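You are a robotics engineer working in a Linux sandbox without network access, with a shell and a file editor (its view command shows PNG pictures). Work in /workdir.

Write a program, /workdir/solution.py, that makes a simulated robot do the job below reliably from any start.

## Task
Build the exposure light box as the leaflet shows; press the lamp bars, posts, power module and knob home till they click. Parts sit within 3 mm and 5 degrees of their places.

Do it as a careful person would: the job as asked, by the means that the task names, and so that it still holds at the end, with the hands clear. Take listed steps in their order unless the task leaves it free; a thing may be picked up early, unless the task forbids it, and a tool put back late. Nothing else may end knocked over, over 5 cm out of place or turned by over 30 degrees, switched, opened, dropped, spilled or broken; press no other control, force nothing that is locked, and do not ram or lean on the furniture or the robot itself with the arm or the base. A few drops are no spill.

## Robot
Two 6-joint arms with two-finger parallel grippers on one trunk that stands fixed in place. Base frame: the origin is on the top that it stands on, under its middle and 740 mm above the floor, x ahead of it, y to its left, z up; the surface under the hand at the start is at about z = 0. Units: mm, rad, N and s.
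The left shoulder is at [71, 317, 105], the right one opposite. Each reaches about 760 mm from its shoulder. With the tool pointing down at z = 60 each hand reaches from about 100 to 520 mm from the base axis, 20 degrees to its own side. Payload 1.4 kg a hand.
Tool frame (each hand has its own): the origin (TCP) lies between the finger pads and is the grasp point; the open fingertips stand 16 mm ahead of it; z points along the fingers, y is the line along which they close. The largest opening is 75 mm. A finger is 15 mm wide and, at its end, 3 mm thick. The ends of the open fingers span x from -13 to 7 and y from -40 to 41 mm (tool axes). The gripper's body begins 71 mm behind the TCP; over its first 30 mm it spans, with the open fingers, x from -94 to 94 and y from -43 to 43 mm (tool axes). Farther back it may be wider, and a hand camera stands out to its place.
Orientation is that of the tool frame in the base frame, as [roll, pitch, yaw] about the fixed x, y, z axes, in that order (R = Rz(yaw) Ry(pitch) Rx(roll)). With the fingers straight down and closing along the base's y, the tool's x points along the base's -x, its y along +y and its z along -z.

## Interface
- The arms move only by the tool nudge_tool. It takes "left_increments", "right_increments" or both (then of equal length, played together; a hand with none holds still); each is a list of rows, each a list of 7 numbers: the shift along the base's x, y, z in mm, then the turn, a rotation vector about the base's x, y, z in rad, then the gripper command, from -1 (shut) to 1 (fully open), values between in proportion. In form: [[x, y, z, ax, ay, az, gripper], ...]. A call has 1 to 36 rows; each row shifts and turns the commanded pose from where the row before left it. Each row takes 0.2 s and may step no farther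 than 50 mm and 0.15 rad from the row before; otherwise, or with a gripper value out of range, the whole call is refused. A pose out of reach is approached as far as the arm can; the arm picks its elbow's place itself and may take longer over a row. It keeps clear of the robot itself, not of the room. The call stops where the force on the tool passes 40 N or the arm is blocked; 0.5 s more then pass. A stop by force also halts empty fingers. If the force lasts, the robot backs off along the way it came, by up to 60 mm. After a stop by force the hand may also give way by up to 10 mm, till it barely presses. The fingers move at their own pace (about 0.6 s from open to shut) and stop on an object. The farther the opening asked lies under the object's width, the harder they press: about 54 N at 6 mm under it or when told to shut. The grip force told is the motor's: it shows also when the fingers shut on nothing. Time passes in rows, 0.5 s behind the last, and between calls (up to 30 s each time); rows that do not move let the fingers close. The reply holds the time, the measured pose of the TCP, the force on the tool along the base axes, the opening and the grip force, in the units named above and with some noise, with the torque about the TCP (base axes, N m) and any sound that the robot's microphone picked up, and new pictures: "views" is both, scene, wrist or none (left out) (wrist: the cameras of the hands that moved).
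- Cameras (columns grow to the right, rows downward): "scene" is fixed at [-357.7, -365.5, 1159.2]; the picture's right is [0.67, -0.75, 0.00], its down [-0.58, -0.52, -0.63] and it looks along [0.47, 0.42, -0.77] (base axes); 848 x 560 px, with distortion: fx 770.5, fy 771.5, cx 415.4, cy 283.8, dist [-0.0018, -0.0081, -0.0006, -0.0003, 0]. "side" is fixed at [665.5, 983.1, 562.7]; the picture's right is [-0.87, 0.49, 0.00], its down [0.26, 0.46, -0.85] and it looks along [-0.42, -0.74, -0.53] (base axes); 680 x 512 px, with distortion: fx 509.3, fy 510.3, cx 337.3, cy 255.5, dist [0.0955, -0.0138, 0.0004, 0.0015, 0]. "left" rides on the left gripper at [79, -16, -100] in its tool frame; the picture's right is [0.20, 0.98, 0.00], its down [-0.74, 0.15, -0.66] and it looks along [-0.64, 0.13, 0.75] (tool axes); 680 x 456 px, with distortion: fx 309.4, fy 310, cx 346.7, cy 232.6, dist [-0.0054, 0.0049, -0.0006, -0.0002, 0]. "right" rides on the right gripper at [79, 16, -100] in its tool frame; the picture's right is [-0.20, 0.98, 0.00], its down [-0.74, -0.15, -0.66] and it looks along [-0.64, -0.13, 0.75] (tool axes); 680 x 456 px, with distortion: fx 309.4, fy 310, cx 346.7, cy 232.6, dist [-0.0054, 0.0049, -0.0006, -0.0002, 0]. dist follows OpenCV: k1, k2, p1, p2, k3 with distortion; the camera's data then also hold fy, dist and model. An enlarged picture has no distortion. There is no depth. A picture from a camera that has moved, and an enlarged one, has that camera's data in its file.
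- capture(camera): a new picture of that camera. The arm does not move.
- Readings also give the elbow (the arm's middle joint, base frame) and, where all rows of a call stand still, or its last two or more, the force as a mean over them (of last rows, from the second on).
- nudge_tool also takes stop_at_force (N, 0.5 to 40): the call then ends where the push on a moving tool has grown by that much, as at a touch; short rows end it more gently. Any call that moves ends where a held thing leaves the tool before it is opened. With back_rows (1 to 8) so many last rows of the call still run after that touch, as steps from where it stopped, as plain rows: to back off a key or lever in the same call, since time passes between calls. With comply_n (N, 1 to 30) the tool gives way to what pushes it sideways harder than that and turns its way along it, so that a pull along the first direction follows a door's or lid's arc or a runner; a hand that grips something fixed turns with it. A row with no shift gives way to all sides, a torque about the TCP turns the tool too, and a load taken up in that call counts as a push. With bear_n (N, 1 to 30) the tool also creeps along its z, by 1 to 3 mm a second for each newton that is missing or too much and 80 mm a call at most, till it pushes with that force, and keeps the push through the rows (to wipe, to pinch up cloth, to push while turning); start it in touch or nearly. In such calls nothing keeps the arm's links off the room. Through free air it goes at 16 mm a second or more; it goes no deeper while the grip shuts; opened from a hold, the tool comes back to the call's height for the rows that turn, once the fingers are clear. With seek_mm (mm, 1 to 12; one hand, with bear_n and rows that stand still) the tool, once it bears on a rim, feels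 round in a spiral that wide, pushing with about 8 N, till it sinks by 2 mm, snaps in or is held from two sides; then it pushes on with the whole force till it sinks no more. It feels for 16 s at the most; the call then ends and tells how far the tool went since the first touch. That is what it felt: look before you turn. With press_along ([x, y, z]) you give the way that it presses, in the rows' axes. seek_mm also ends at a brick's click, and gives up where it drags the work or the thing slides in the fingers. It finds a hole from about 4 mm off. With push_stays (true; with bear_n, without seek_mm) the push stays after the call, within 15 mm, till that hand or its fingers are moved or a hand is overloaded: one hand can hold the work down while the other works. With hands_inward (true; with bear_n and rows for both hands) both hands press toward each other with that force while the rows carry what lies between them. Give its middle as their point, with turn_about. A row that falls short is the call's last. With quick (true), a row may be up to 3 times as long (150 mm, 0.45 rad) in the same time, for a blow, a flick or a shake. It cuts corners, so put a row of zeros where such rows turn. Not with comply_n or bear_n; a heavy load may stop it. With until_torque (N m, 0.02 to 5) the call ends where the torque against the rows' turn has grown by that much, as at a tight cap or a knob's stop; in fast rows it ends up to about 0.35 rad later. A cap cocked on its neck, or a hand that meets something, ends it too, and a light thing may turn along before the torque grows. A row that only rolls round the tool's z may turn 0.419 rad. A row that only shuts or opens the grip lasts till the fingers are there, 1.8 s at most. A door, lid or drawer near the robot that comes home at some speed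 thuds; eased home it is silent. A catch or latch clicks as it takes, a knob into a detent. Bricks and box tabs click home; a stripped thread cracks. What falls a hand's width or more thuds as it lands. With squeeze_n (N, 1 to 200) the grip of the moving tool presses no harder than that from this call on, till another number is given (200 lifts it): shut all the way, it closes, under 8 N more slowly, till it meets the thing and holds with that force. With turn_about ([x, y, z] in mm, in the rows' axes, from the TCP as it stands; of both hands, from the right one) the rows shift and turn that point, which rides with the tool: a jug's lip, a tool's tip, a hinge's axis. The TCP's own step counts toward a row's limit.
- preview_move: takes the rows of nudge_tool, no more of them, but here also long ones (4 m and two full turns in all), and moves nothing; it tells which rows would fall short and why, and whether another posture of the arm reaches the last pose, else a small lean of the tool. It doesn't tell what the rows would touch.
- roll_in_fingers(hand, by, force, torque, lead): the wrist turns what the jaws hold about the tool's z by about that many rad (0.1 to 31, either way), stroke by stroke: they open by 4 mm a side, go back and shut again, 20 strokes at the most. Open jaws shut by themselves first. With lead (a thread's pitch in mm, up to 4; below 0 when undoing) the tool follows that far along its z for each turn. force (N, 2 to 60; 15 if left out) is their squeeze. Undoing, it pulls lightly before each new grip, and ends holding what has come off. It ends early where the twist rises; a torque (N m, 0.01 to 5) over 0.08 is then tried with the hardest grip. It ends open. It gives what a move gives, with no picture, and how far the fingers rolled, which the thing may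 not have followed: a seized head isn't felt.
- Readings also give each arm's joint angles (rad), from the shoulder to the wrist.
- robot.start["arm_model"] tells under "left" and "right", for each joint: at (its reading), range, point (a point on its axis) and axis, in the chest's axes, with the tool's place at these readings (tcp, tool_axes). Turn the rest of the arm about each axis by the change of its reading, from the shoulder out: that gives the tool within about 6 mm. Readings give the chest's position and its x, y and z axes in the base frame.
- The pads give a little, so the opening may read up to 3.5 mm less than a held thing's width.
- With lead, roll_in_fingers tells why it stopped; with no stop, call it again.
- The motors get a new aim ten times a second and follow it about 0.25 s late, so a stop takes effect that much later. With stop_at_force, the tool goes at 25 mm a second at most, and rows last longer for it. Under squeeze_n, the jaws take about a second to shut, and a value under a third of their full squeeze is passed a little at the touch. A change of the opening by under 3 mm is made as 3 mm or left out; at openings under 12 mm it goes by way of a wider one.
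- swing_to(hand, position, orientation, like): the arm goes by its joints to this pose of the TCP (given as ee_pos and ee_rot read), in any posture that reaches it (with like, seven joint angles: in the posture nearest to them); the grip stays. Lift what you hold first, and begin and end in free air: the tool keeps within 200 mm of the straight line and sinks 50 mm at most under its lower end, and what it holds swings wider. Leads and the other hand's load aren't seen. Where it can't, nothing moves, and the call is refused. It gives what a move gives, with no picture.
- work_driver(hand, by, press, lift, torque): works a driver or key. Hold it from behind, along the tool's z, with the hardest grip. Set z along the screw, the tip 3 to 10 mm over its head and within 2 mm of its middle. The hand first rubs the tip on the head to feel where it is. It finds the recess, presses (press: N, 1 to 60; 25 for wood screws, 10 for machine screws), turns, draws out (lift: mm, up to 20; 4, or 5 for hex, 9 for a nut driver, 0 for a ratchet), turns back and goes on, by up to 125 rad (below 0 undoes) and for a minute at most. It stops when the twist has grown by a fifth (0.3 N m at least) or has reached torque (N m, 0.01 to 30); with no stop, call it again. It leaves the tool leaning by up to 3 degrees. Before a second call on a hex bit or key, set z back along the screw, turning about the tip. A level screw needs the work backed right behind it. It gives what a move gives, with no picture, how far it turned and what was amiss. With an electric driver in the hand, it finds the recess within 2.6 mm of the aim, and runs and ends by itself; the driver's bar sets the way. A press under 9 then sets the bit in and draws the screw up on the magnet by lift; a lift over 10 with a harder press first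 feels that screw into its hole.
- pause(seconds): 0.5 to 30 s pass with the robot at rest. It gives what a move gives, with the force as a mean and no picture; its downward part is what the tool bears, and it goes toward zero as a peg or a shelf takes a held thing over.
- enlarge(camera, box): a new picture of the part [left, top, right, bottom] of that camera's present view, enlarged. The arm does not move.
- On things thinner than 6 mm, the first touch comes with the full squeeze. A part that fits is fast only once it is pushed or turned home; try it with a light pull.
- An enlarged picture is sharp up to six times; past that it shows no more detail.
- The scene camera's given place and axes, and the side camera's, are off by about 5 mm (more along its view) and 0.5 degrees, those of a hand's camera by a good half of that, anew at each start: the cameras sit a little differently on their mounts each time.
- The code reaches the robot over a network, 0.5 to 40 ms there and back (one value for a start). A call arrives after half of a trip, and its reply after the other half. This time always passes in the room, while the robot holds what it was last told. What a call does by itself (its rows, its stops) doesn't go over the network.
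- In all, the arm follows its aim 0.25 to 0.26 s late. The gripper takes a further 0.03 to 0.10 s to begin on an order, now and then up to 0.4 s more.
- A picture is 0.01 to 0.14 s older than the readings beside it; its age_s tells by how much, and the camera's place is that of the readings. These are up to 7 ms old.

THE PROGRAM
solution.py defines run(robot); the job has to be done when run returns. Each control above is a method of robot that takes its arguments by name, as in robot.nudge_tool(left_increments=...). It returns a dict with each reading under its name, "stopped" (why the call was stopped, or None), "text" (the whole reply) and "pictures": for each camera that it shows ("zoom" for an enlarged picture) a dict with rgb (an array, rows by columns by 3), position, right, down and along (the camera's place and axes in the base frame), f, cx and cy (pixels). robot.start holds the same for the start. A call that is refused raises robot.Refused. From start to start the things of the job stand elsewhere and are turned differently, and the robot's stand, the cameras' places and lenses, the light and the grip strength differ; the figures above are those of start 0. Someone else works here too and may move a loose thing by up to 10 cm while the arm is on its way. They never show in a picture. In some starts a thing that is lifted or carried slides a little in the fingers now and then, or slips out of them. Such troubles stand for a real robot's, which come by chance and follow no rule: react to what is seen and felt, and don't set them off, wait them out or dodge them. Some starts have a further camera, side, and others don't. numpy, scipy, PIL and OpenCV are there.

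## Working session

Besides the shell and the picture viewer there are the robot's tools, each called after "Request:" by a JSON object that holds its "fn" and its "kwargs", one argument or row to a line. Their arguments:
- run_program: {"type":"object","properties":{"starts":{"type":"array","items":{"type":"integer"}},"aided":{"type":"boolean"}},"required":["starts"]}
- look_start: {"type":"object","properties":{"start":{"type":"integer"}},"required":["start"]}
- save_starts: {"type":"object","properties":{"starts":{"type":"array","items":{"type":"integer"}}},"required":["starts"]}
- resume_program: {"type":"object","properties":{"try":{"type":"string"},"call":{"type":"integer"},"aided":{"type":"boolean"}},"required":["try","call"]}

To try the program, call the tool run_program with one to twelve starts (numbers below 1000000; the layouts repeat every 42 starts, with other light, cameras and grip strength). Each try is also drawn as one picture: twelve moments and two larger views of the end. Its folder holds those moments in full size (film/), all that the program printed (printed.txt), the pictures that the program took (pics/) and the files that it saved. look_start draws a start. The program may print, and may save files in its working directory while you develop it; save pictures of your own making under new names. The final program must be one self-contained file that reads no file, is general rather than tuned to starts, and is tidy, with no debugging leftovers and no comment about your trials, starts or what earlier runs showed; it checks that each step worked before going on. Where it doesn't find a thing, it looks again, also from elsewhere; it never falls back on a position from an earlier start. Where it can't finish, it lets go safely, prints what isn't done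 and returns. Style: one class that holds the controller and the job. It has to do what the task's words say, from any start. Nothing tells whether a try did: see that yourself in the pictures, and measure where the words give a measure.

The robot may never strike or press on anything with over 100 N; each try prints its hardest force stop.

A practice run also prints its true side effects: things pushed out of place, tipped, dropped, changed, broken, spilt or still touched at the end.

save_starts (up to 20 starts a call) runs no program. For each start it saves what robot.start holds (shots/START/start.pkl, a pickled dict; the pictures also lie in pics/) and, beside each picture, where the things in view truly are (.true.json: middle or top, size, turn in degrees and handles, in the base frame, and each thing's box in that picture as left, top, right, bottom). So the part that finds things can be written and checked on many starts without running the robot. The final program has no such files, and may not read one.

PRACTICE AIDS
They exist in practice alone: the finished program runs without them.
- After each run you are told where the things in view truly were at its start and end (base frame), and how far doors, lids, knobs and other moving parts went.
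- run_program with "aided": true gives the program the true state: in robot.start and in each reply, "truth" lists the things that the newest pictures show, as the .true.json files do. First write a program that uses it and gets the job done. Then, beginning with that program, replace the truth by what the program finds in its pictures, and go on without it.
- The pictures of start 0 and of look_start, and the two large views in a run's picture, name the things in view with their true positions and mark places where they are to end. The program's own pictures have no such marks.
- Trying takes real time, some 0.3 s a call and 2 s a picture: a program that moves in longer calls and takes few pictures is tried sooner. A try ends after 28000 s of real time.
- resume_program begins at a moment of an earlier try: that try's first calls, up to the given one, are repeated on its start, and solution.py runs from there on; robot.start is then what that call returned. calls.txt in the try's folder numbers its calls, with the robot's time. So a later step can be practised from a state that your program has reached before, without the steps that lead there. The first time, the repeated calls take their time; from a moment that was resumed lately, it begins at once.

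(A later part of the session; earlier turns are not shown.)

```bash
cd /workdir && cat src/m_class.py src/n_look.py
```

```text
# ---------------------------------------------------------------- the controller and the job


class LightBoxBuilder:
    """Drives the two arms and builds the box. Poses are in kit axes, and joints are true ones unless called read."""

    def __init__(self, robot):
        self.robot = robot
        self.random = np.random.default_rng(1)
        self.plate, self.kinds = plate_shape(), kit_kinds()
        self.stand = np.eye(4)
        self.fixtures = [(np.eye(4), np.array([solid(0, 0, -40, 80, 3000, 3000), solid(800, 0, 0, 270, 600, 3000)]))]
        self.parts = [Record(kind=sort, pose=None, seat=None, seen_by=None) for sort in self.kinds for _ in sort.seats]
        self.sightings, self.heard, self.headroom, self.dither = [], '', 0, 0.0
        self.arms = {hand: Record(name=hand, error=np.zeros(24), stand=np.eye(4), bias=np.zeros(6),
                                  way=np.zeros(6), lead=np.zeros(6), grip=1.0, part=None, hold=None, width=0.0) for hand in SIDE}
        self.absorb(robot.start)
        self.cameras = {name: shot_of(picture) for name, picture in robot.start['pictures'].items()}
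        for name, camera in self.cameras.items():
            camera.mount = inv(self.arms[name].read_pose) @ camera.pose if name in SIDE else camera.pose
        for arm in self.arms.values():
            arm.aim = arm.goal = arm.read

    # ------------------------------------------------------------ readings

    def absorb(self, reply):
        """Takes in a reply. The tool's pose is read more finely than the joints, so it refines them."""
        weight = np.r_[[15.0] * 3, [2000.0] * 3]
        for hand, arm in self.arms.items():
            arm.read_pose = pose(reply[hand + '_ee_pos'], Rotation.from_euler('xyz', reply[hand + '_ee_rot']).as_matrix())
            q = joints_of(hand, reply[hand + '_joint angles'])
            J = jacobian(hand, q) * weight[:, None]
            miss = motion(tool_pose(hand, q), arm.read_pose) * weight
            arm.read = q + np.linalg.solve(J.T @ J + np.eye(6) * 700 ** 2, J.T @ miss)
            arm.force, arm.opening = np.array(reply[hand + '_ft_force']), reply[hand + '_opening']
            if arm.part:
                arm.part.pose = self.tool(arm) @ arm.hold
        self.heard += str(reply.get('heard', ''))

    def joints(self, arm):
        return true_joints(arm.read, arm.error)

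    def tool(self, arm, q=None):
        return arm.stand @ tool_pose(arm.name, self.joints(arm) if q is None else q)

    def solve(self, arm, T):
        """Joints for tool poses, and their room to the limits."""
        q, room = solve_arm(arm.name, inv(arm.stand) @ T)
        read = q - arm.error[:6]
        return q, np.minimum(room, np.minimum(read - JOINT_LOW, JOINT_HIGH - read).min(-1))

    def other(self, arm):
        return next(a for a in self.arms.values() if a is not arm)

    # ------------------------------------------------------------ moving

    def send(self, arm, aims, **how):
        """Plays joint commands as rows of tool increments."""
        rows, last = [], arm.aim
        for aim in np.clip(aims, JOINT_LOW, JOINT_HIGH):
            d = motion(tool_pose(arm.name, last), tool_pose(arm.name, aim))
            n = int(max(np.linalg.norm(d[:3]) / 49, np.linalg.norm(d[3:]) / 0.148)) + 1
            rows += [np.r_[d / n, arm.grip].tolist()] * n
            last = aim
        arm.aim = last
        for i in range(0, len(rows), 36):
            reply = self.robot.nudge_tool(**{arm.name + '_increments': rows[i:i + 36]}, **how)
            self.absorb(reply)
            stopped = reply['stopped'] or next((v for k, v in reply.items() if 'out of reach' in k), None)
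            if stopped:
                arm.aim, arm.goal, (arm.bias, arm.way, arm.lead) = arm.read, arm.read, np.zeros((3, 6))
                raise RuntimeError(f'the {arm.name} arm was stopped: {stopped}')

    def follow(self, arm, path, rest=1, force=None, trust=1.0):
        """Goes along joints given row by row, leading each joint by its friction.

        With a force, the soft joints are led further, so that the fingertips come to push down with it.
        Without one the tool is in free air, and a share (trust) of what it falls short by is made up for from then on.
        """
        path, aims = np.asarray(path), []
        leads = np.linspace(arm.lead, (force or 0) * press_lead(path[-1]), len(path) + 1)[1:]
        for goal, lead in zip(read_joints(path, arm.error), leads):
            arm.way, arm.goal, arm.lead = np.clip(arm.way + (goal - arm.goal) / 0.003, -1, 1), goal, lead
            aims.append(goal + arm.bias + arm.way * FRICTION_LAG + lead)
        self.send(arm, aims + aims[-1:] * rest)
        if force is None:
            arm.bias = arm.bias + trust * np.clip(arm.goal - arm.read, -0.06, 0.06)

    def straight(self, arm, T, pace=20, **how):
        """Moves the tool in a straight line."""
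        begin = true_joints(arm.goal, arm.error)
        start = self.tool(arm, begin)
        d = gap(start, T)
        n = int(np.linalg.norm(d[:3]) / 8 + np.linalg.norm(d[3:]) / 0.05) + 1
        q, room = self.solve(arm, np.array([nudged(start, d * k / n) for k in range(1, n + 1)]))
        if room.min() < -0.06:
            raise RuntimeError(f'a pose is out of reach of the {arm.name} arm')
        self.follow(arm, paced(arm.name, [begin, *q], pace), **how)

    def settle(self, arm, T, trusts=(1, 0.5)):
        """Brings the tool to a pose in free air.

        The joints stick, have play and stop with some scatter, so they always take the same run-up,
        and their misses are averaged over several of them.
        """
        T = self.eased(arm, T)
        goal, above = self.solve(arm, np.array([T, shifted(T, EZ * 8)]))[0]
        back = above - goal + RUN_UP * np.sign(above - goal - 0.001)
        for trust in trusts:
            self.follow(arm, goal + np.outer((1, 1, 0.5, 0), back), trust=trust)

    def bear(self, arm, force, rows=3):
        """Makes the fingertips push straight down where they are."""
        self.follow(arm, [self.joints(arm)] * rows, force=force)

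    def fingers(self, arm, opening, rows=3, **how):
        arm.grip = float(np.clip(2 * opening / FULL_OPEN - 1, -1, 1))
        self.send(arm, [arm.aim] * rows, **how)

    # ------------------------------------------------------------ keeping clear

    def bodies(self, *without):
        """All that stands about, as (pose, boxes)."""
        lying = [(p.pose, p.kind.hull) for p in self.parts if p.pose is not None and not any(p is w for w in without)]
        return [*self.fixtures, (self.stand, MAST), *lying]

    def balls(self, arm, q=None, opening=None):
        middles, radii, T = robot_balls(arm.name, self.joints(arm) if q is None else q,
                                        arm.opening if opening is None else opening)
        return carry(arm.stand, middles), radii, arm.stand @ T

    def clearance(self, arm, q, opening, bodies, load=None, alone=False):
        """For each row of joints, the least distance of the arm and its load (points in tool axes) from anything."""
        P, r, T = self.balls(arm, q, opening)
        foot = slice(len(HAND), len(HAND) + 6)
        room = ball_distance(P[:, HAND_CORE], r[HAND_CORE], P[:, foot], r[foot]) - 5
        Q, s, _ = self.balls(self.other(arm), parked(self.other(arm).name) if alone else None)
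        near = np.r_[HAND_CORE, len(HAND):len(s)]
        moving = np.r_[:len(HAND), len(HAND) + 2:len(r)]
        P, r = P[:, moving], r[moving]
        if load is not None:
            P = np.concatenate([P, load @ np.swapaxes(T[:, :3, :3], 1, 2) + T[:, None, :3, 3]], 1)
            r = np.r_[r, np.ones(len(load))]
        return np.min([room, ball_distance(P, r, Q[near], s[near]) - 5, body_distance(P, r, bodies),
                       (P[..., 2] - r).min(1) - self.headroom], 0)

    def route(self, arm, goal):
        """A clear path by the joints to the goal, as its corners."""
        start, bodies = self.joints(arm), self.bodies(arm.part)
        load = None if arm.part is None else carry(arm.hold, arm.part.kind.skin)
        check = lambda q: self.clearance(arm, q, arm.opening, bodies, load)
        ends = check(np.array([start, goal])) - 2
        paths = [[start, goal]]
        for scale in np.geomspace(0.1, 0.9, 240):
            detour = self.random.normal(size=(2, 6)) * (0.4, 0.5, 0.5, 0.5, 0.4, 0.4) - (0, 1, 0.2, 0, 0, 0)
            via = start + np.outer(np.sort(self.random.beta(0.5, 0.5, 2)), goal - start) + scale * detour
            paths.append([start, *np.clip(via, JOINT_LOW + 0.15, JOINT_HIGH - 0.1), goal])
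        paths.sort(key=lambda corners: np.linalg.norm(np.diff(corners, axis=0), axis=1).sum())
        for margin, corners in itertools.product((25, 12, 4), paths if ends[1] > -2 else ()):
            q = np.vstack([np.linspace(a, b, int(np.abs(b - a).max() / 0.04) + 2) for a, b in zip(corners, corners[1:])])
            gone = np.abs(q[:, None] - np.array([start, goal])).max(2)
            need = np.minimum((np.minimum(ends, margin) + 4 * margin * gone).min(1), margin)
            if (check(q[2::5]) > need[2::5]).all() and (check(q) > need).all():
                return corners
        raise RuntimeError(f'no clear way for the {arm.name} arm')

    def travel(self, arm, goal, rest=1):
        """Takes the arm to the given joints round all things, after moving the other arm off if need be."""
        for last in (False, True):
            try:
                return self.follow(arm, paced(arm.name, self.route(arm, goal), 44 if arm.part is None else 34), rest)
            except RuntimeError as trouble:
                trace('travel:', trouble)
                if last or not any(word in str(trouble) for word in ('no clear way', 'would meet')):
                    raise
                self.park(self.other(arm))

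    def park(self, arm, *swing):
        goal = parked(arm.name, *swing)
        if np.abs(goal - self.joints(arm)).max() > 0.1:
            self.follow(arm, paced(arm.name, self.route(arm, goal), 44))

    # ------------------------------------------------------------ looking

    def eye(self, name, q=None):
        """The pose of a camera."""
        if name not in SIDE:
            return self.stand @ self.cameras[name].mount
        return self.tool(self.arms[name], q) @ nudged(self.cameras[name].mount, self.arms[name].error[12:18])

    def mask(self, shot, name, depth=np.inf):
        """Notes in a shot what the robot hides, as far as it is nearer than depth."""
        shot.hidden[:], shot.bodies = 0, []
        for arm in self.arms.values():
            P, r, T = self.balls(arm)
            boxes = finger_boxes(arm.opening)
            shot.bodies.append((T, boxes))
            for finger in np.split(boxes, 2):
                corners = carry(inv(shot.pose) @ T, skin(finger, 999, 1.5))
                if corners[:, 2].min() > 5:
                    cv2.fillConvexPoly(shot.hidden, cv2.convexHull(project(shot, corners).astype(np.int32)), 1)
            P = carry(inv(shot.pose), P)
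            solid_part = np.r_[HAND[:, 4] == 0, np.ones(len(r) - len(HAND), bool)]
            for i in np.flatnonzero(solid_part & (P[:, 2] > 1.5 * r + 10) & (P[:, 2] < depth + r)
                                    & (np.abs(P[:, :2]).max(1) < 2 * P[:, 2])):
                size = int(shot.focal[0] * (r[i] + 3) / P[i, 2])
                cv2.circle(shot.hidden, project(shot, P[i]).astype(int).tolist(), size, 2, -1)

    def picture(self, name, around=None):
        """A new shot, enlarged to the given points if they take up little of the view."""
        camera, eye, depth, box = self.cameras[name], self.eye(name), np.inf, None
        if around is not None:
            P = carry(inv(eye), around)
            uv, depth = np.clip(project(camera, P), 0, camera.size), P[:, 2].mean()
            half = camera.size / 2 * max((np.ptp(uv, axis=0) / camera.size).max(), 1 / 5)
            middle = np.clip((uv.min(0) + uv.max(0)) / 2, half, camera.size - half)
            if half[0] < 0.4 * camera.size[0]:
                box = np.r_[middle - half, middle + half].round().astype(int).tolist()
        if box:
            shot = shot_of(self.robot.enlarge(camera=name, box=box)['pictures']['zoom'])
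        else:
            shot = shot_of(self.robot.capture(camera=name)['pictures'][name])
        shot.name, shot.pose, shot.white = name, eye, camera.white
        shot.doubt = HAND_DOUBT if name in SIDE else FIXED_DOUBT
        self.mask(shot, name, depth)
        return shot

    def pictures(self, names, points, margin):
        """Shots of the points and their surroundings, from the named cameras and the fixed ones that see them."""
        around = np.vstack([points + margin * step for step in (EX, -EX, EY, -EY)])
        shots = []
        for name, camera in self.cameras.items():
            camera.pose = self.eye(name)
            P = carry(inv(camera.pose), points)
            self.mask(camera, name, P[:, 2].mean())
            if (name in names or name not in SIDE) and in_view(camera, P).mean() > 0.1:
                shots.append(self.register(self.picture(name, around), points.mean(0)))
        return shots

    def register(self, shot, spot):
        """Corrects a shot's pose by what it shows of the box so far, and notes the doubt that is left about a spot."""
        hiding = lambda own: [(p.pose, p.kind.hull + (0, 0, 0, 1, 1, 1)) for p in self.parts
                              if p.pose is not None and p is not own]
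        known = [(p.kind.form, p.pose, hiding(p) + [(np.eye(4), np.array([PLATE]))]) for p in self.parts
                 if p.seat is not None and p.kind.clicks] + [(self.plate, np.eye(4), hiding(None))]
        views = [(shot, form, functools.partial(turned, T, pivot=spot), bodies) for form, T, bodies in known
                 if len(showing(shot, form, T, bodies)) > 5]
        fits = []
        for spread in np.outer((1, 2, 3.5), np.diag(shot.doubt)):
            x, covariance = fit_edges(views, spread, (1.5, 0.7, 0), hunt(views, spread))
            amount, share, _ = np.reshape([support(s, form, place(x), b) for s, form, place, b in views], (-1, 3)).T
            fits.append((amount @ (share - 0.55), x, covariance, round(amount.sum()), round(amount @ share / (amount.sum() + 1), 2)))
            if amount @ (share - 0.75) >= 0:
                break
        evidence, x, covariance, *note = max(fits, key=lambda fit: fit[0])
        shot.note = shot.name, x[:3].round(1).tolist(), *note
        if evidence > 8:
            shot.pose = inv(turned(np.eye(4), x, spot)) @ shot.pose
            shot.doubt = np.linalg.cholesky(covariance + np.diag(np.repeat((0.15, 0.001), 3) ** 2))
        return shot

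    def fit_plate(self, shot, T):
        """Fits the plate from a guess. Gives the fit's support, the pose as seen, and that pose's covariance."""
        for reaches in ((14, 9, 5, 3), (2, 0, 0)):
            view = (shot, self.plate, functools.partial(nudged, T), [])
            x, covariance = fit_edges([view], (25, 25, 25, 0.06, 0.06, 0.08), reaches)
            T = nudged(T, x)
        whole = min(1, len(showing(shot, self.plate, T)) / len(self.plate.points) / 0.6)
        return Record(share=support(shot, self.plate, T)[1] * whole, pose=T, covariance=covariance)

    def locate_plate(self, shot, middle=(0, -25), half=(280, 280), span=0.4):
        """The best fit of the plate anywhere in a part of the table."""
        plan = plan_view([shot], middle, half, 5, relief=False)
        best = self.fit_plate(shot, np.eye(4))
        for height in (0, 20, -20, None):
            if best.share < 0.92:
                guesses = ([best.pose @ pose(EY * y) for y in (-36, 36, -72, 72)] if height is None else
                           [T for _, T in sweep(plan, self.plate, pose(EZ * height), 3, span)])
                best = max([best] + [self.fit_plate(shot, T) for T in guesses], key=lambda fit: fit.share)
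        return best

    def balance(self, shot, T):
        """Takes the plate's top as the camera's white."""
        P = carry(inv(shot.pose) @ T, skin([solid(x, -25, PLATE_TOP, PLATE_TOP, 10, 220) for x in (-88, 88)], 10))
        P = P[in_view(shot, P, cover=1)]
        if len(P):
            shot.white[:] = np.percentile(sample(shot.image, project(shot, P)[None])[0], 65, axis=0)

    def find_plate(self):
        """Finds the base plate roughly, from any camera, and sets the kit's axes by it."""
        def fits():
            for swings in SWINGS:
                for arm, swing in zip(self.arms.values(), swings):
                    arm.grip = -0.7
                    self.park(arm, swing)
                for name in sorted(self.cameras, key=lambda n: n in SIDE):
                    yield self.locate_plate(self.picture(name), (450, 0), (480, 800), 2 * np.pi)

        found = next((fit for fit in fits() if fit.share > 0.72), None)
        if found is None:
            raise RuntimeError('the base plate was not found')
        self.stand = inv(flat(*found.pose[:2, 3], 0, heading(found.pose)))
        for arm in self.arms.values():
            arm.stand = self.stand
        self.fixtures = [(np.eye(4), np.array([box])) for box in (TABLE, MAT, BACK_WALL, PLATE)] + [LEAFLET]

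    def vantage(self, arm, points, worth, room, near=None, alone=True):
        """The clear posture from which the hand's camera sees the points best, and how good it is.

        worth gives that from the postures, from which points each sees, and from the lines of sight to them.
        """
        camera, now = self.cameras[arm.name], self.joints(arm)
        camera.pose = self.eye(arm.name)
        self.mask(camera, arm.name, 150)
        toward = carry(inv(arm.stand), points) - ARM_FOOT[arm.name]
        q = self.random.uniform((-0.7, -0.8, -0.9, 0.2, -0.9, -1.8), (0.7, 1.2, 1.0, 1.42, 0.9, 1.8), (6000, 6))
        q[:, 0] = np.clip(q[:, 0] + self.random.choice(np.arctan2(toward[:, 1], toward[:, 0]), len(q)), -2.2, 2.2)
        if near is not None:
            scatter = self.random.normal(size=q.shape) * self.random.uniform(0.03, 0.4, (len(q), 1)) * (0.4, 1, 1, 1, 1, 1)
            q = np.clip(near + scatter, JOINT_LOW + 0.1, JOINT_HIGH - 0.1)
        C = self.eye(arm.name, q).astype(np.float32)
        sight = points.astype(np.float32) - C[:, None, :3, 3]
        score = worth(q, in_view(camera, sight @ C[:, :3, :3], 15, 1), sight)
        score *= self.tool(arm, q)[:, 2, 3] > room + 25
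        best = np.argsort(-score * np.exp(-0.08 * np.abs(q - now).max(1)))[:250]
        clear = self.clearance(arm, q[best], arm.opening, self.bodies(), alone=alone) > room
        return (q[best[clear][0]], score[best[clear][0]]) if clear.any() else (now, 0.0)

    def sight_plate(self, arm):
        """Looks at the plate from a posture unlike the earlier ones, and refits the arms' errors. Gives the shot."""
        before = [s.read for s in self.sightings if s.arm is arm]
        spots = skin([solid(0, -25, PLATE_TOP, PLATE_TOP, 270, 270)], 70)[::2]

        def worth(q, seen, sight):
            far = np.linalg.norm(sight.mean(1), axis=1)
            novel = np.min([np.linalg.norm((q - b) * (1, 1, 1, 1.5, 1.5, 0.7), axis=1) for b in before] or [1], 0)
            return seen.mean(1) ** 3 * -sight[:, 0, 2] / far / np.maximum(far, 300) * np.minimum(novel, 2.0) ** 1.5

        self.travel(arm, self.vantage(arm, spots, worth, 45)[0], rest=2)
        shot = self.picture(arm.name, spots * (1.25, 1.25, 1) if len(before) > 1 else None)
        fit = self.locate_plate(shot)
        share, T, covariance = fit.share, fit.pose, fit.covariance
        trace('sight', arm.name, share, gap(np.eye(4), T) * [1, 1, 1, 57, 57, 57], arm.read)
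        if share < 0.78:
            return None
        self.balance(shot, T)
        shot.pose = inv(T) @ shot.pose
        lever = np.stack([gap(shot.pose, nudged(np.eye(4), d) @ shot.pose) / 1e-4 for d in np.eye(6) * 1e-4], 1)
        doubt = lever @ covariance @ lever.T * 0.3 + np.diag(np.r_[[0.4] * 3, [0.002] * 3] ** 2)
        self.sightings.append(Record(arm=arm, read=arm.read, eye=shot.pose, weight=inv(np.linalg.cholesky(doubt))))
        self.refit(arm)
        return shot

    def refit(self, arm):
        """Fits the errors of an arm to all its sightings of the plate."""
        own = [s for s in self.sightings if s.arm is arm]
        foot = pose(ARM_FOOT[arm.name])
        stand = lambda error: nudged(self.stand @ foot, error[18:]) @ inv(foot)

        def misses(u):
            error = u * ARM_SPREAD
            tools = stand(error) @ tool_pose(arm.name, true_joints(np.array([s.read for s in own]), error))
            off = gap(np.array([s.eye for s in own]), tools @ nudged(self.cameras[arm.name].mount, error[12:18]))
            return np.concatenate([u] + [s.weight @ d for s, d in zip(own, off)])

        fit = least_squares(misses, arm.error / ARM_SPREAD, loss='soft_l1', f_scale=2.5, max_nfev=25)
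        arm.error = fit.x * ARM_SPREAD
        arm.stand = stand(arm.error)

    def calibrate(self):
        """Learns where the hands and all cameras truly are against the plate. Gives the shots taken."""
        shots = []
        for arm in sorted(self.arms.values(), key=lambda a: np.linalg.norm(carry(self.stand, ARM_FOOT[a.name]))):
            good = (shot for shot in (self.sight_plate(arm) for _ in range(14)) if shot)
            own = list(itertools.islice(good, 8))
            if len(own) < 4:
                raise RuntimeError(f'the {arm.name} camera does not make out the plate')
            shots += own
            trace(arm.name, np.degrees(arm.error[:6]), np.degrees(arm.error[6:12]), arm.error[12:15], np.degrees(arm.error[15:18]), arm.error[18:21], np.degrees(arm.error[21:]))
            self.park(arm)
        waiting = [name for name in self.cameras if name not in SIDE]
        for swings in SWINGS[:3]:
            for arm, swing in zip(self.arms.values(), swings if waiting else ()):
                self.park(arm, swing)
            for name in list(waiting):
                shot = self.picture(name, skin([PLATE], 999, 50))
                fit = self.locate_plate(shot, span=0.05)
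                trace(name, fit.share, gap(np.eye(4), fit.pose) * [1, 1, 1, 57, 57, 57])
                if fit.share > 0.78:
                    self.balance(shot, fit.pose)
                    self.cameras[name].mount = inv(fit.pose @ self.stand) @ shot.pose
                    waiting.remove(name)
        for name in waiting:
            del self.cameras[name]
        return shots

    def scan(self, shots, points, most):
        """Adds shots from the hands until the points on the table have all been seen well."""
        def quality(seen, sight):
            far = np.linalg.norm(sight, axis=-1)
            return seen * (sight[..., 2] / far) ** 2 * np.minimum(400 / far, 1.2)

        def lacking():
            got = sum(quality(in_view(s, carry(inv(s.pose), points), cover=1), points - s.pose[:3, 3]) for s in shots)
            return np.exp(-2.0 * got) * np.ones(len(points))

        for _ in range(most):
            need = lacking()
            worth = lambda q, seen, sight: (1 - np.exp(-2.0 * quality(seen, sight))) @ need / len(points)
            (q, gain), arm = max(((self.vantage(arm, points, worth, 45), arm) for arm in self.arms.values()
                                  if arm.part is None), key=lambda option: option[0][1])
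            trace('scan', arm.name, gain, need.mean(), need.max())
            if gain < 0.02:
                break
            self.park(self.other(arm))
            self.travel(arm, q, rest=2)
            shots.append(self.picture(arm.name))
        return shots

    def overview(self):
        """Enlarged shots of the whole table from the fixed cameras."""
        tiles = [skin([solid(x, -170, 0, 0, 460, 600)], 999) for x in (-400, 0, 400)]
        return [self.picture(name, tile) for name in self.cameras if name not in SIDE for tile in tiles]

    def table_points(self):
        """Points over the part of the table that the arms can reach."""
        P = skin([solid(0, -170, 0, 0, 1400, 600)], 60)[::2]
        far = np.min([np.linalg.norm(P - carry(self.stand, foot), axis=1) for foot in ARM_FOOT.values()], 0)
        return P[(far < 740) & (far > 90) & (box_distance(P, np.array(PLATE)) > 1)]
```

```bash
cd /workdir && cat src/o_find.py src/p_plan.py src/q_handle.py src/r_fit.py src/s_job.py
```

```text
    # ------------------------------------------------------------ finding the parts

    def vacant(self, form, T):
        """Whether a shape at pose T is on the table and runs into nothing that is known."""
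        P = carry(T, skin(form.boxes, 12, -2))
        return (box_distance(T[:3, 3] * (1, 1, 0), np.array(TABLE)) < 1
                and body_distance(P[P[:, 2] > ground(P) + 1][None], 0, self.bodies()).min(initial=0) > -0.5)

    def search(self, sort, plan, shots):
        """Gives poses to the parts of a sort that have none, as far as the shots show them."""
        missing = [part for part in self.parts if part.kind is sort and part.pose is None]
        guesses = [laid(sort, T) for rest in sort.rests * bool(missing)
                   for score, T in sweep(plan, sort.form, rest, len(sort.seats) + 2, np.pi) if score > 0.45]
        fits = [examine(sort.form, T, shots, self.bodies(), ROUGHLY) for T in guesses if self.vacant(sort.form, T)]
        for fit in sorted(fits, key=credit, reverse=True):
            if missing and convincing(fit) and self.vacant(sort.form, fit.pose):
                missing.pop().pose = fit.pose
                trace('found', sort.name, fit.share, fit.colour, fit.amount, fit.pose[:3, 3], fit.pose[2, :3])

    def search_rack(self, rack, plan, shots):
        """Finds a filled rack, and so its parts. Tells whether it did."""
        form, boxes, members = rack
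        guesses = (shifted(T, EZ * ground(T[:3, 3])) for _, T in sweep(plan, form, np.eye(4), 60))
        for T in itertools.islice((T for T in guesses if self.vacant(form, T)), 10):
            fit = examine(form, T, shots, self.bodies(), (6, 6, 1.5, 0.005, 0.005, 0.04))
            trace('rack', fit.share, fit.colour, fit.pose[:3, 3])
            if convincing(fit) and fit.colour > 0.62:
                self.fixtures.append((fit.pose, boxes))
                for sort, at in members:
                    next(p for p in self.parts if p.kind is sort and p.pose is None).pose = fit.pose @ pose(at)
                return True
        return False

    def survey(self):
        """Finds the plate, learns the robot's errors and finds the parts. Till then the hands keep above them all."""
        self.find_plate()
        self.headroom = 70
        shots, racks = self.calibrate(), kit_racks(self.kinds)
        for _ in range(3):
            shots = self.scan(shots + self.overview(), self.table_points(), 10)
            plan = plan_view(shots, (0, -130), (720, 380), 4)
            racked = [sort.name for rack in racks for sort, _ in rack[2]]
            for sort in self.kinds[::-1]:
                if sort.name not in racked:
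                    self.search(sort, plan, shots)
            racks, shots = [rack for rack in racks if not self.search_rack(rack, plan, shots)], []
            if all(part.pose is not None for part in self.parts):
                break
        self.headroom = 0

    # ------------------------------------------------------------ planning

    def relays(self, sort, part, count):
        """Random free and level places where a part can be set down to be taken anew."""
        spots = skin([solid(0, -170, 0, 0, 1200, 420)], 20)[::2]
        far = np.min([np.linalg.norm(spots - carry(self.stand, foot), axis=1) for foot in ARM_FOOT.values()], 0)
        found = []
        for x, y, _ in self.random.permutation(spots[(far > 170) & (far < 560)]):
            if len(found) >= count:
                break
            rest = sort.rests[self.random.integers(len(sort.rests)) * (self.random.random() < 0.4)]
            T = flat(x, y, 0, self.random.uniform(0, 2 * np.pi)) @ rest
            P = carry(T, skin(sort.hull, 22, 6))
            under = ground(P)
            if np.ptp(under) == 0 and under[0] < PLATE_TOP:
                P[:, 2] = under[0] + 12
                if body_distance(P[None], 0, self.bodies(part)[2:])[0] > 14:
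                    found.append(shifted(T, EZ * under[0]))
        return found

    def stops(self, sort, parts, seat, relays, twists):
        """The poses at which a hand may take or put a part on its way, with what each costs.

        Each belongs to a place, of which 0 is the seat. With a twist, the fingers meet the part askew and right it.
        """
        found = []

        def add(place, T, rise, take=np.inf, put=np.inf, part=None, twist=np.zeros(3)):
            found.extend(Record(place=place, pose=T @ turn, seat=seat @ turn, rise=rise, take=take, put=put,
                                part=part, twist=twist) for turn in sort.turns)

        for tilt in sort.tilts:
            add(0, tilted(sort, shifted(seat, EZ * sort.entry), EX, tilt), 6, put=25 * tilt + 0.5 * (tilt > 0))
        for (k, part), (roll, yaw) in itertools.product(enumerate(parts, 1), twists):
            add(k, part.pose, 22, take=25 * abs(roll) + 14 * abs(yaw), part=part, twist=np.array([roll, 0, yaw]))
        for k, T in enumerate(relays, 1 + len(parts)):
            add(k, T, 15, take=0, put=4 + 2 * (T[2, 2] < 0.7))
            for roll in (-0.55, 0.55) if len(sort.rests) == 4 and len(sort.turns) == 2 else ():
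                add(k, shifted(tilted(sort, T, T[:3, 0], roll), EZ * 2), 15, put=7)
        return found

    def reach_costs(self, arm, stops, grasps, widths):
        """For each stop and grasp, the cost of the arm's posture, and how far the hand stays above the ground."""
        tools = np.array([tools_at(s.pose, grasps, s.twist) for s in stops])
        rise, floor, skew = np.array([(s.rise, min(ground(s.pose[:3, 3]), s.pose[2, 3]), s.twist[2]) for s in stops]).T
        room = self.solve(arm, tools)[1]
        i, j = np.nonzero(room > 0.025)
        raised, up, height = tools[i, j], tools[i, j, 2], np.zeros(room.shape)
        raised[:, 2, 3] += rise[i]
        room[i, j] = np.minimum(room[i, j], self.solve(arm, raised)[1])
        balls = up[:, :3] @ HAND[:, :3].T + np.outer(up[:, 1] * opening_for(widths[j], skew[i]) / 2, HAND[:, 4])
        height[i, j] = (balls - HAND[:, 3]).min(1, initial=60) + up[:, 3] - floor[i]
        return np.where(room > 0.025, 0.15 / (np.abs(room) + 0.1), np.inf) + 0.6 * (1 + tools[..., 2, 2]), height

    def plan(self, sort, seat, holder=None):
        """The next move of the cheapest way to bring a part of a sort to its seat, by way of relays if need be.

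        Gives the arm, the stop to take it at (None if the holder has it already), the stop to put it at, and the grasp.
        """
        arms, grasps, widths, costs = list(self.arms.values()), sort.grasps, sort.widths, sort.costs
        parts = [p for p in self.parts if p.kind is sort and p.pose is not None and p.seat is None and not holder]
        if holder:
            grasps, widths, costs = np.r_[grasps, [inv(holder.hold)]], np.r_[widths, holder.width], np.r_[costs, np.inf]
        for count, twists, enough in ((0, TWISTS[:1], 8), (60, TWISTS, 25), (200, TWISTS, 99)):
            mover = holder.part if holder else parts[0] if len(parts) == 1 else None
            stops = self.stops(sort, parts, seat, self.relays(sort, mover, count * sort.stands), twists)
            place, take, put = np.array([(s.place, s.take, s.put) for s in stops]).T
            reach, clear = np.array([self.reach_costs(arm, stops, grasps, widths) for arm in arms]).swapaxes(0, 1)
            a, s, g = np.nonzero((reach < np.inf) & (clear > 0.3))
            reach, clear, place = reach[a, s, g], clear[a, s, g], place[s].astype(int)
            reach += self.dither * self.random.random(len(reach))
            checked = np.zeros(len(reach), bool)
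            while True:
                cost = reach + np.where(clear > 0.3, 1.5 / (np.abs(clear) + 0.5), np.inf)
                to_go = np.r_[0, np.full(len(stops), np.inf)]
                for _ in range(4):
                    putting, holding = cost + put[s] + to_go[place], np.full((2, len(grasps)), np.inf)
                    np.minimum.at(holding, (a, g), putting)
                    taking = cost + take[s] + costs[g] + holding[a, g]
                    np.minimum.at(to_go, place, taking)
                first = (a == arms.index(holder)) & (g == len(grasps) - 1) if holder else place <= len(parts)
                totals = np.where(first, putting if holder else taking, np.inf)
                if totals.min(initial=np.inf) > enough:
                    break
                way = [totals.argmin()]
                while place[way[-1]]:
                    last = way[-1]
                    if len(way) % 2 == bool(holder):
                        way.append(np.where(place == place[last], taking, np.inf).argmin())
                    else:
                        way.append(np.where((a == a[last]) & (g == g[last]), putting, np.inf).argmin())
                k = next((k for k in way if not checked[k]), None)
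                if k is None:
                    trace('plan', sort.name, totals.min(), [(arms[a[k]].name, stops[s[k]].pose[:3, 3].round().tolist(), round(np.degrees(np.arccos(-(stops[s[k]].pose @ grasps[g[k]])[2, 2].clip(-1, 1)))), round(clear[k], 1), round(stops[s[k]].put, 1) if stops[s[k]].part is None else stops[s[k]].twist.tolist()) for k in way])
                    return Record(arm=arms[a[way[0]]], take=None if holder else stops[s[way[0]]],
                                  put=stops[s[way[not holder]]], grasp=grasps[g[way[0]]], width=widths[g[way[0]]])
                row = np.flatnonzero((a == a[k]) & (s == s[k]))
                clear[row], checked[row] = self.hand_room(arms[a[k]], stops[s[k]], mover,
                                                          grasps[g[row]], widths[g[row]]), True
        raise RuntimeError(f'no arm can bring a {sort.name} to its place')

    def hand_room(self, arm, stop, mover, grasps, widths):
        """How far an arm stays from everything when it opens its fingers at a stop, for each grasp."""
        bodies, least = self.bodies(stop.part, mover), np.full(len(grasps), 60.0)
        sunk = pose(stop.seat[:3, 3], stop.pose[:3, :3])
        for T, width in itertools.product([stop.pose] + [sunk] * (stop.place == 0), np.unique(widths)):
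            some = widths == width
            q, room = self.solve(arm, tools_at(T, grasps[some], stop.twist))
            clear = self.clearance(arm, q, opening_for(width, stop.twist[2]), bodies, alone=True)
            least[some] = np.minimum(least[some], clear * (room > 0.025))
        return least

    # ------------------------------------------------------------ taking and putting

    def eased(self, arm, T):
        """The tool pose T, leant just so far that it is well within reach."""
        axis = unit(np.cross(T[:3, 3] - carry(arm.stand, ARM_FOOT[arm.name]), EZ))
        angles = np.array(sorted(np.linspace(-0.6, 0.6, 121), key=abs))
        options = np.array([turned(T, np.r_[0, 0, 0, axis * angle], carry(T, PAD)) for angle in angles])
        return options[np.argmax(np.minimum(self.solve(arm, options)[1], 0.015))]

    def rise(self, arm, height, pace=15):
        self.straight(arm, self.eased(arm, shifted(self.tool(arm), EZ * height)), pace)

    def come_over(self, arm, T, height):
        """Brings the tool from anywhere to a height above a pose."""
        self.travel(arm, self.solve(arm, self.eased(arm, shifted(T, EZ * height)))[0])

    def inspect(self, arm, part, T):
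        """Looks at a part closely from near the tool pose T, and corrects its pose. Tells whether it is still there."""
        sort, near = part.kind, self.solve(arm, self.eased(arm, shifted(T, EZ * 70)))[0]
        points = carry(part.pose, skin(sort.hull, 30, 6))

        def worth(q, seen, sight):
            far = np.linalg.norm(sight.mean(1), axis=1)
            return seen.mean(1) ** 3 / np.maximum(far, 200) * np.exp(-np.linalg.norm(q - near, axis=1))

        self.travel(arm, self.vantage(arm, points[::len(points) // 40 + 1], worth, 30, near)[0], rest=2)
        shots, bodies = self.pictures([arm.name], points, 15), self.bodies(part)
        middle = carry(part.pose, sort.middle)
        axis = part.pose[:3, 0] if abs(part.pose[2, 2]) > 0.7 else unit(np.cross(part.pose[:3, 2], EZ))
        rolls = [laid(sort, turned(part.pose, np.r_[0, 0, 0, axis * k * np.pi / 2], middle)) for k in (1, 2, 3)]
        fits = [examine(sort.form, T, shots, bodies, CLOSELY) for T in [part.pose] + rolls * (len(sort.rests) == 4)]
        fit = max(fits, key=credit)
        trace('inspect', sort.name, [round(f.evidence) for f in fits], fit.share, fit.colour, fit.views, 'moved', told(motion(part.pose, fit.pose)), 'true', off(self, sort, fit.pose))
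        if convincing(fit):
            part.pose, part.seen_by = fit.pose, arm
        return convincing(fit)

    def take(self, move):
        """Grips a part and lifts it."""
        arm, part = move.arm, move.take.part
        T = tools_at(move.take.pose, move.grasp[None], move.take.twist)[0]
        least, q = opening_for(move.width, move.take.twist[2]), self.solve(arm, T[None])[0]
        room = lambda opening: min(self.clearance(arm, q, opening, self.bodies(part), alone=True)[0], 3)
        self.fingers(arm, max(np.minimum(least + np.arange(8, -1, -2), FULL_OPEN), key=room), 1)
        height, pad = self.depth(part, T) + 12, carry(T, PAD)
        self.come_over(arm, T, height + 15)
        self.settle(arm, shifted(T, EZ * height))
        fit = self.sight(arm, part)
        if not convincing(fit):
            part.seen_by = None
            raise RuntimeError(f'the {part.kind.name} is not where it was')
        seen = self.eye(arm.name) @ fit.seen[arm.name] if arm.name in fit.seen else fit.pose
        T = self.eased(arm, shifted(T, (carry(seen @ inv(part.pose), pad) - pad) * (1, 1, 0.5)))
        self.straight(arm, T, 8, force=0)
        trace('at grasp', told(gap(self.tool(arm), T)))
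        self.fingers(arm, 0, 6, squeeze_n=200)
        if abs(arm.opening - move.width + 1) > 3:
            part.seen_by = None
            raise RuntimeError(f'the fingers missed the {part.kind.name}')
        arm.part, arm.width, arm.pinch, part.seen_by = part, move.width, carry(move.grasp, PAD), None
        arm.hold = arm.lie = inv(move.grasp)
        self.rise(arm, move.take.rise, 8)
        self.rise(arm, 25)
        self.sight_hold(arm)

    def depth(self, part, T):
        """How far the fingertips of a tool at T are below a part's top."""
        return carry(part.pose, part.kind.skin)[:, 2].max() - carry(T, PAD)[2] + 7

    def sight(self, arm, part):
        """Measures the pose of a part from where the hands are. Gives the fit."""
        self.send(arm, [arm.aim])
        shots = self.pictures(SIDE, carry(part.pose, part.kind.skin), 35)
        fit = examine(part.kind.form, part.pose, shots, self.bodies(part), CLOSELY)
        trace('sight', fit.share, fit.colour, fit.views, 'moved', told(motion(part.pose, fit.pose)), 'sd', told(fit.doubt), 'true', off(self, part.kind, fit.pose))
        return fit

    def sight_hold(self, arm):
        """Measures where the held part is, and how it lies in the fingers. Gives the fit."""
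        part, fits = arm.part, []
        self.send(arm, [arm.aim])
        shots = self.pictures(SIDE, carry(part.pose, part.kind.skin), 45)
        mount = inv(self.tool(arm)) @ self.eye(arm.name)
        tool = next((shot.pose @ inv(mount) for shot in shots if shot.name == arm.name), self.tool(arm))
        guess = tool @ shifted(arm.lie, -EY * carry(arm.lie, arm.pinch))
        for slide in (1.5, 4, 9):
            spread = (slide, 0.7, slide, 0.02, 0.022 * slide, 0.015)
            fits.append(examine(part.kind.form, guess, shots, self.bodies(part), spread, tool @ pose(PAD), arm.name))
            if fits[-1].share > 0.85:
                break
        fit = max(fits, key=lambda fit: fit.amount * (fit.share - 0.25))
        trace('hold', arm.opening, [round(f.share, 2) for f in fits], fit.colour, fit.views, 'reg', [s.note for s in shots], 'moved', told(motion(part.pose, fit.pose)), 'sd', told(fit.doubt), 'true', off(self, part.kind, fit.pose))
        if convincing(fit):
            part.pose, arm.hold = fit.pose, inv(self.tool(arm)) @ fit.pose
            arm.lie = mount @ fit.seen[arm.name] if arm.name in fit.seen else arm.hold
        return fit

    def release(self, arm):
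        """Opens the fingers and draws them up and off the part."""
        self.bear(arm, 0)
        part, arm.part = arm.part, None
        self.fingers(arm, opening_for(arm.width), 4)
        self.rise(arm, self.depth(part, self.tool(arm)) + 5, 8)
        self.rise(arm, 25)

    def put_down(self, arm, stop):
        """Sets the held part down on the table."""
        part, T = arm.part, stop.pose @ inv(arm.hold)
        self.come_over(arm, T, 25)
        self.settle(arm, shifted(T, EZ * 8), (1,))
        self.straight(arm, self.eased(arm, shifted(T, -EZ * 2)), 4, force=0)
        self.release(arm)
        part.pose = at_rest(part.kind, part.pose)

    # ------------------------------------------------------------ fitting

    def enter(self, arm, stop):
        """Sets the held part lightly on the mouth of its seat, again and again till it sinks in."""
        part, trim = arm.part, np.zeros(3)
        sole = part.kind.skin[part.kind.skin[:, 2] < 1]
        self.come_over(arm, stop.pose @ inv(arm.hold), 25)
        for attempt in range(24):
            if attempt % 4 == 0:
                for _ in range(3):
                    self.settle(arm, shifted(stop.pose, EZ * HOVER) @ inv(arm.hold), (0.7, 0.4))
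                    before = part.pose
                    if not convincing(self.sight_hold(arm)):
                        raise RuntimeError(f'the {part.kind.name} is not made out in the fingers')
                    if np.abs(carry(before, sole) - carry(part.pose, sole)).max() < 1.5:
                        break
            aim = shifted(stop.pose, np.r_[self.random.normal(size=2) * min(0.06 * attempt, 0.8), 0])
            T = shifted(aim, trim) @ inv(arm.hold)
            self.settle(arm, shifted(T, EZ * HOVER), (0.3,))
            self.straight(arm, shifted(T, -EZ * 5), 3, force=0)
            trace('land', attempt, told(motion(stop.pose, part.pose)), (carry(stop.pose, sole) - carry(part.pose, sole))[:, 2].min(), arm.force)
            if (carry(stop.pose, sole) - carry(part.pose, sole))[:, 2].min() > 2.2:
                return
            trim += 0.3 * np.clip(aim[:3, 3] - part.pose[:3, 3], -2, 2) * (1, 1, 0)
            self.straight(arm, shifted(T, EZ * HOVER), 10, rest=0, force=0)
        raise RuntimeError(f'the {part.kind.name} does not go into its seat')

    def lower(self, arm, seat):
        """Takes a part that has entered its seat down to the bottom."""
        part = arm.part
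        home = pose(np.r_[part.pose[:2, 3], seat[2, 3] - 1], seat[:3, :3]) @ inv(arm.hold)
        self.straight(arm, self.eased(arm, home), 5, force=1)
        trace('lowered', told(motion(seat, part.pose)), arm.force)

    def press(self, arm):
        """Pushes down ever harder till a click is heard. Tells whether it was."""
        q = self.joints(arm)
        for force in range(8, 37, 4):
            if 'snap' in self.heard:
                break
            self.follow(arm, [q] * 3, rest=2, force=force)
            trace('  press', force, told(motion(self.tool(arm, q), self.tool(arm))), arm.force, self.heard)
        self.follow(arm, [q] * 5, force=1)
        return 'snap' in self.heard

    def insert(self, arm, stop):
        """Fits the held part into its seat and lets go."""
        part, self.heard = arm.part, ''
        self.enter(arm, stop)
        self.lower(arm, stop.seat)
        clicked = part.kind.clicks and self.press(arm)
        self.release(arm)
        fit = self.sight(arm, part)
        trace('SEATED', part.kind.name, clicked, told(motion(stop.seat, fit.pose)))
        part.pose = part.seat = stop.seat

    # ------------------------------------------------------------ the job

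    def advance(self, sort, seat):
        """Does the next thing that brings a part to the seat."""
        holder = next((arm for arm in self.arms.values() if arm.part), None)
        move = self.plan(sort, seat, holder)
        if holder:
            (self.put_down if move.put.place else self.insert)(holder, move.put)
        elif move.take.part.seen_by is move.arm:
            self.take(move)
        elif not self.inspect(move.arm, move.take.part, move.take.pose @ move.grasp):
            raise RuntimeError('lost')

    def filled(self, sort, seat):
        return any(p.kind is sort and p.seat is not None and np.allclose(p.seat[:, 3], seat[:, 3]) for p in self.parts)

    def build(self):
        for sort in self.kinds:
            for seat in sort.seats:
                while not self.filled(sort, seat):
                    checkpoint(self)
                    self.advance(sort, seat)
```

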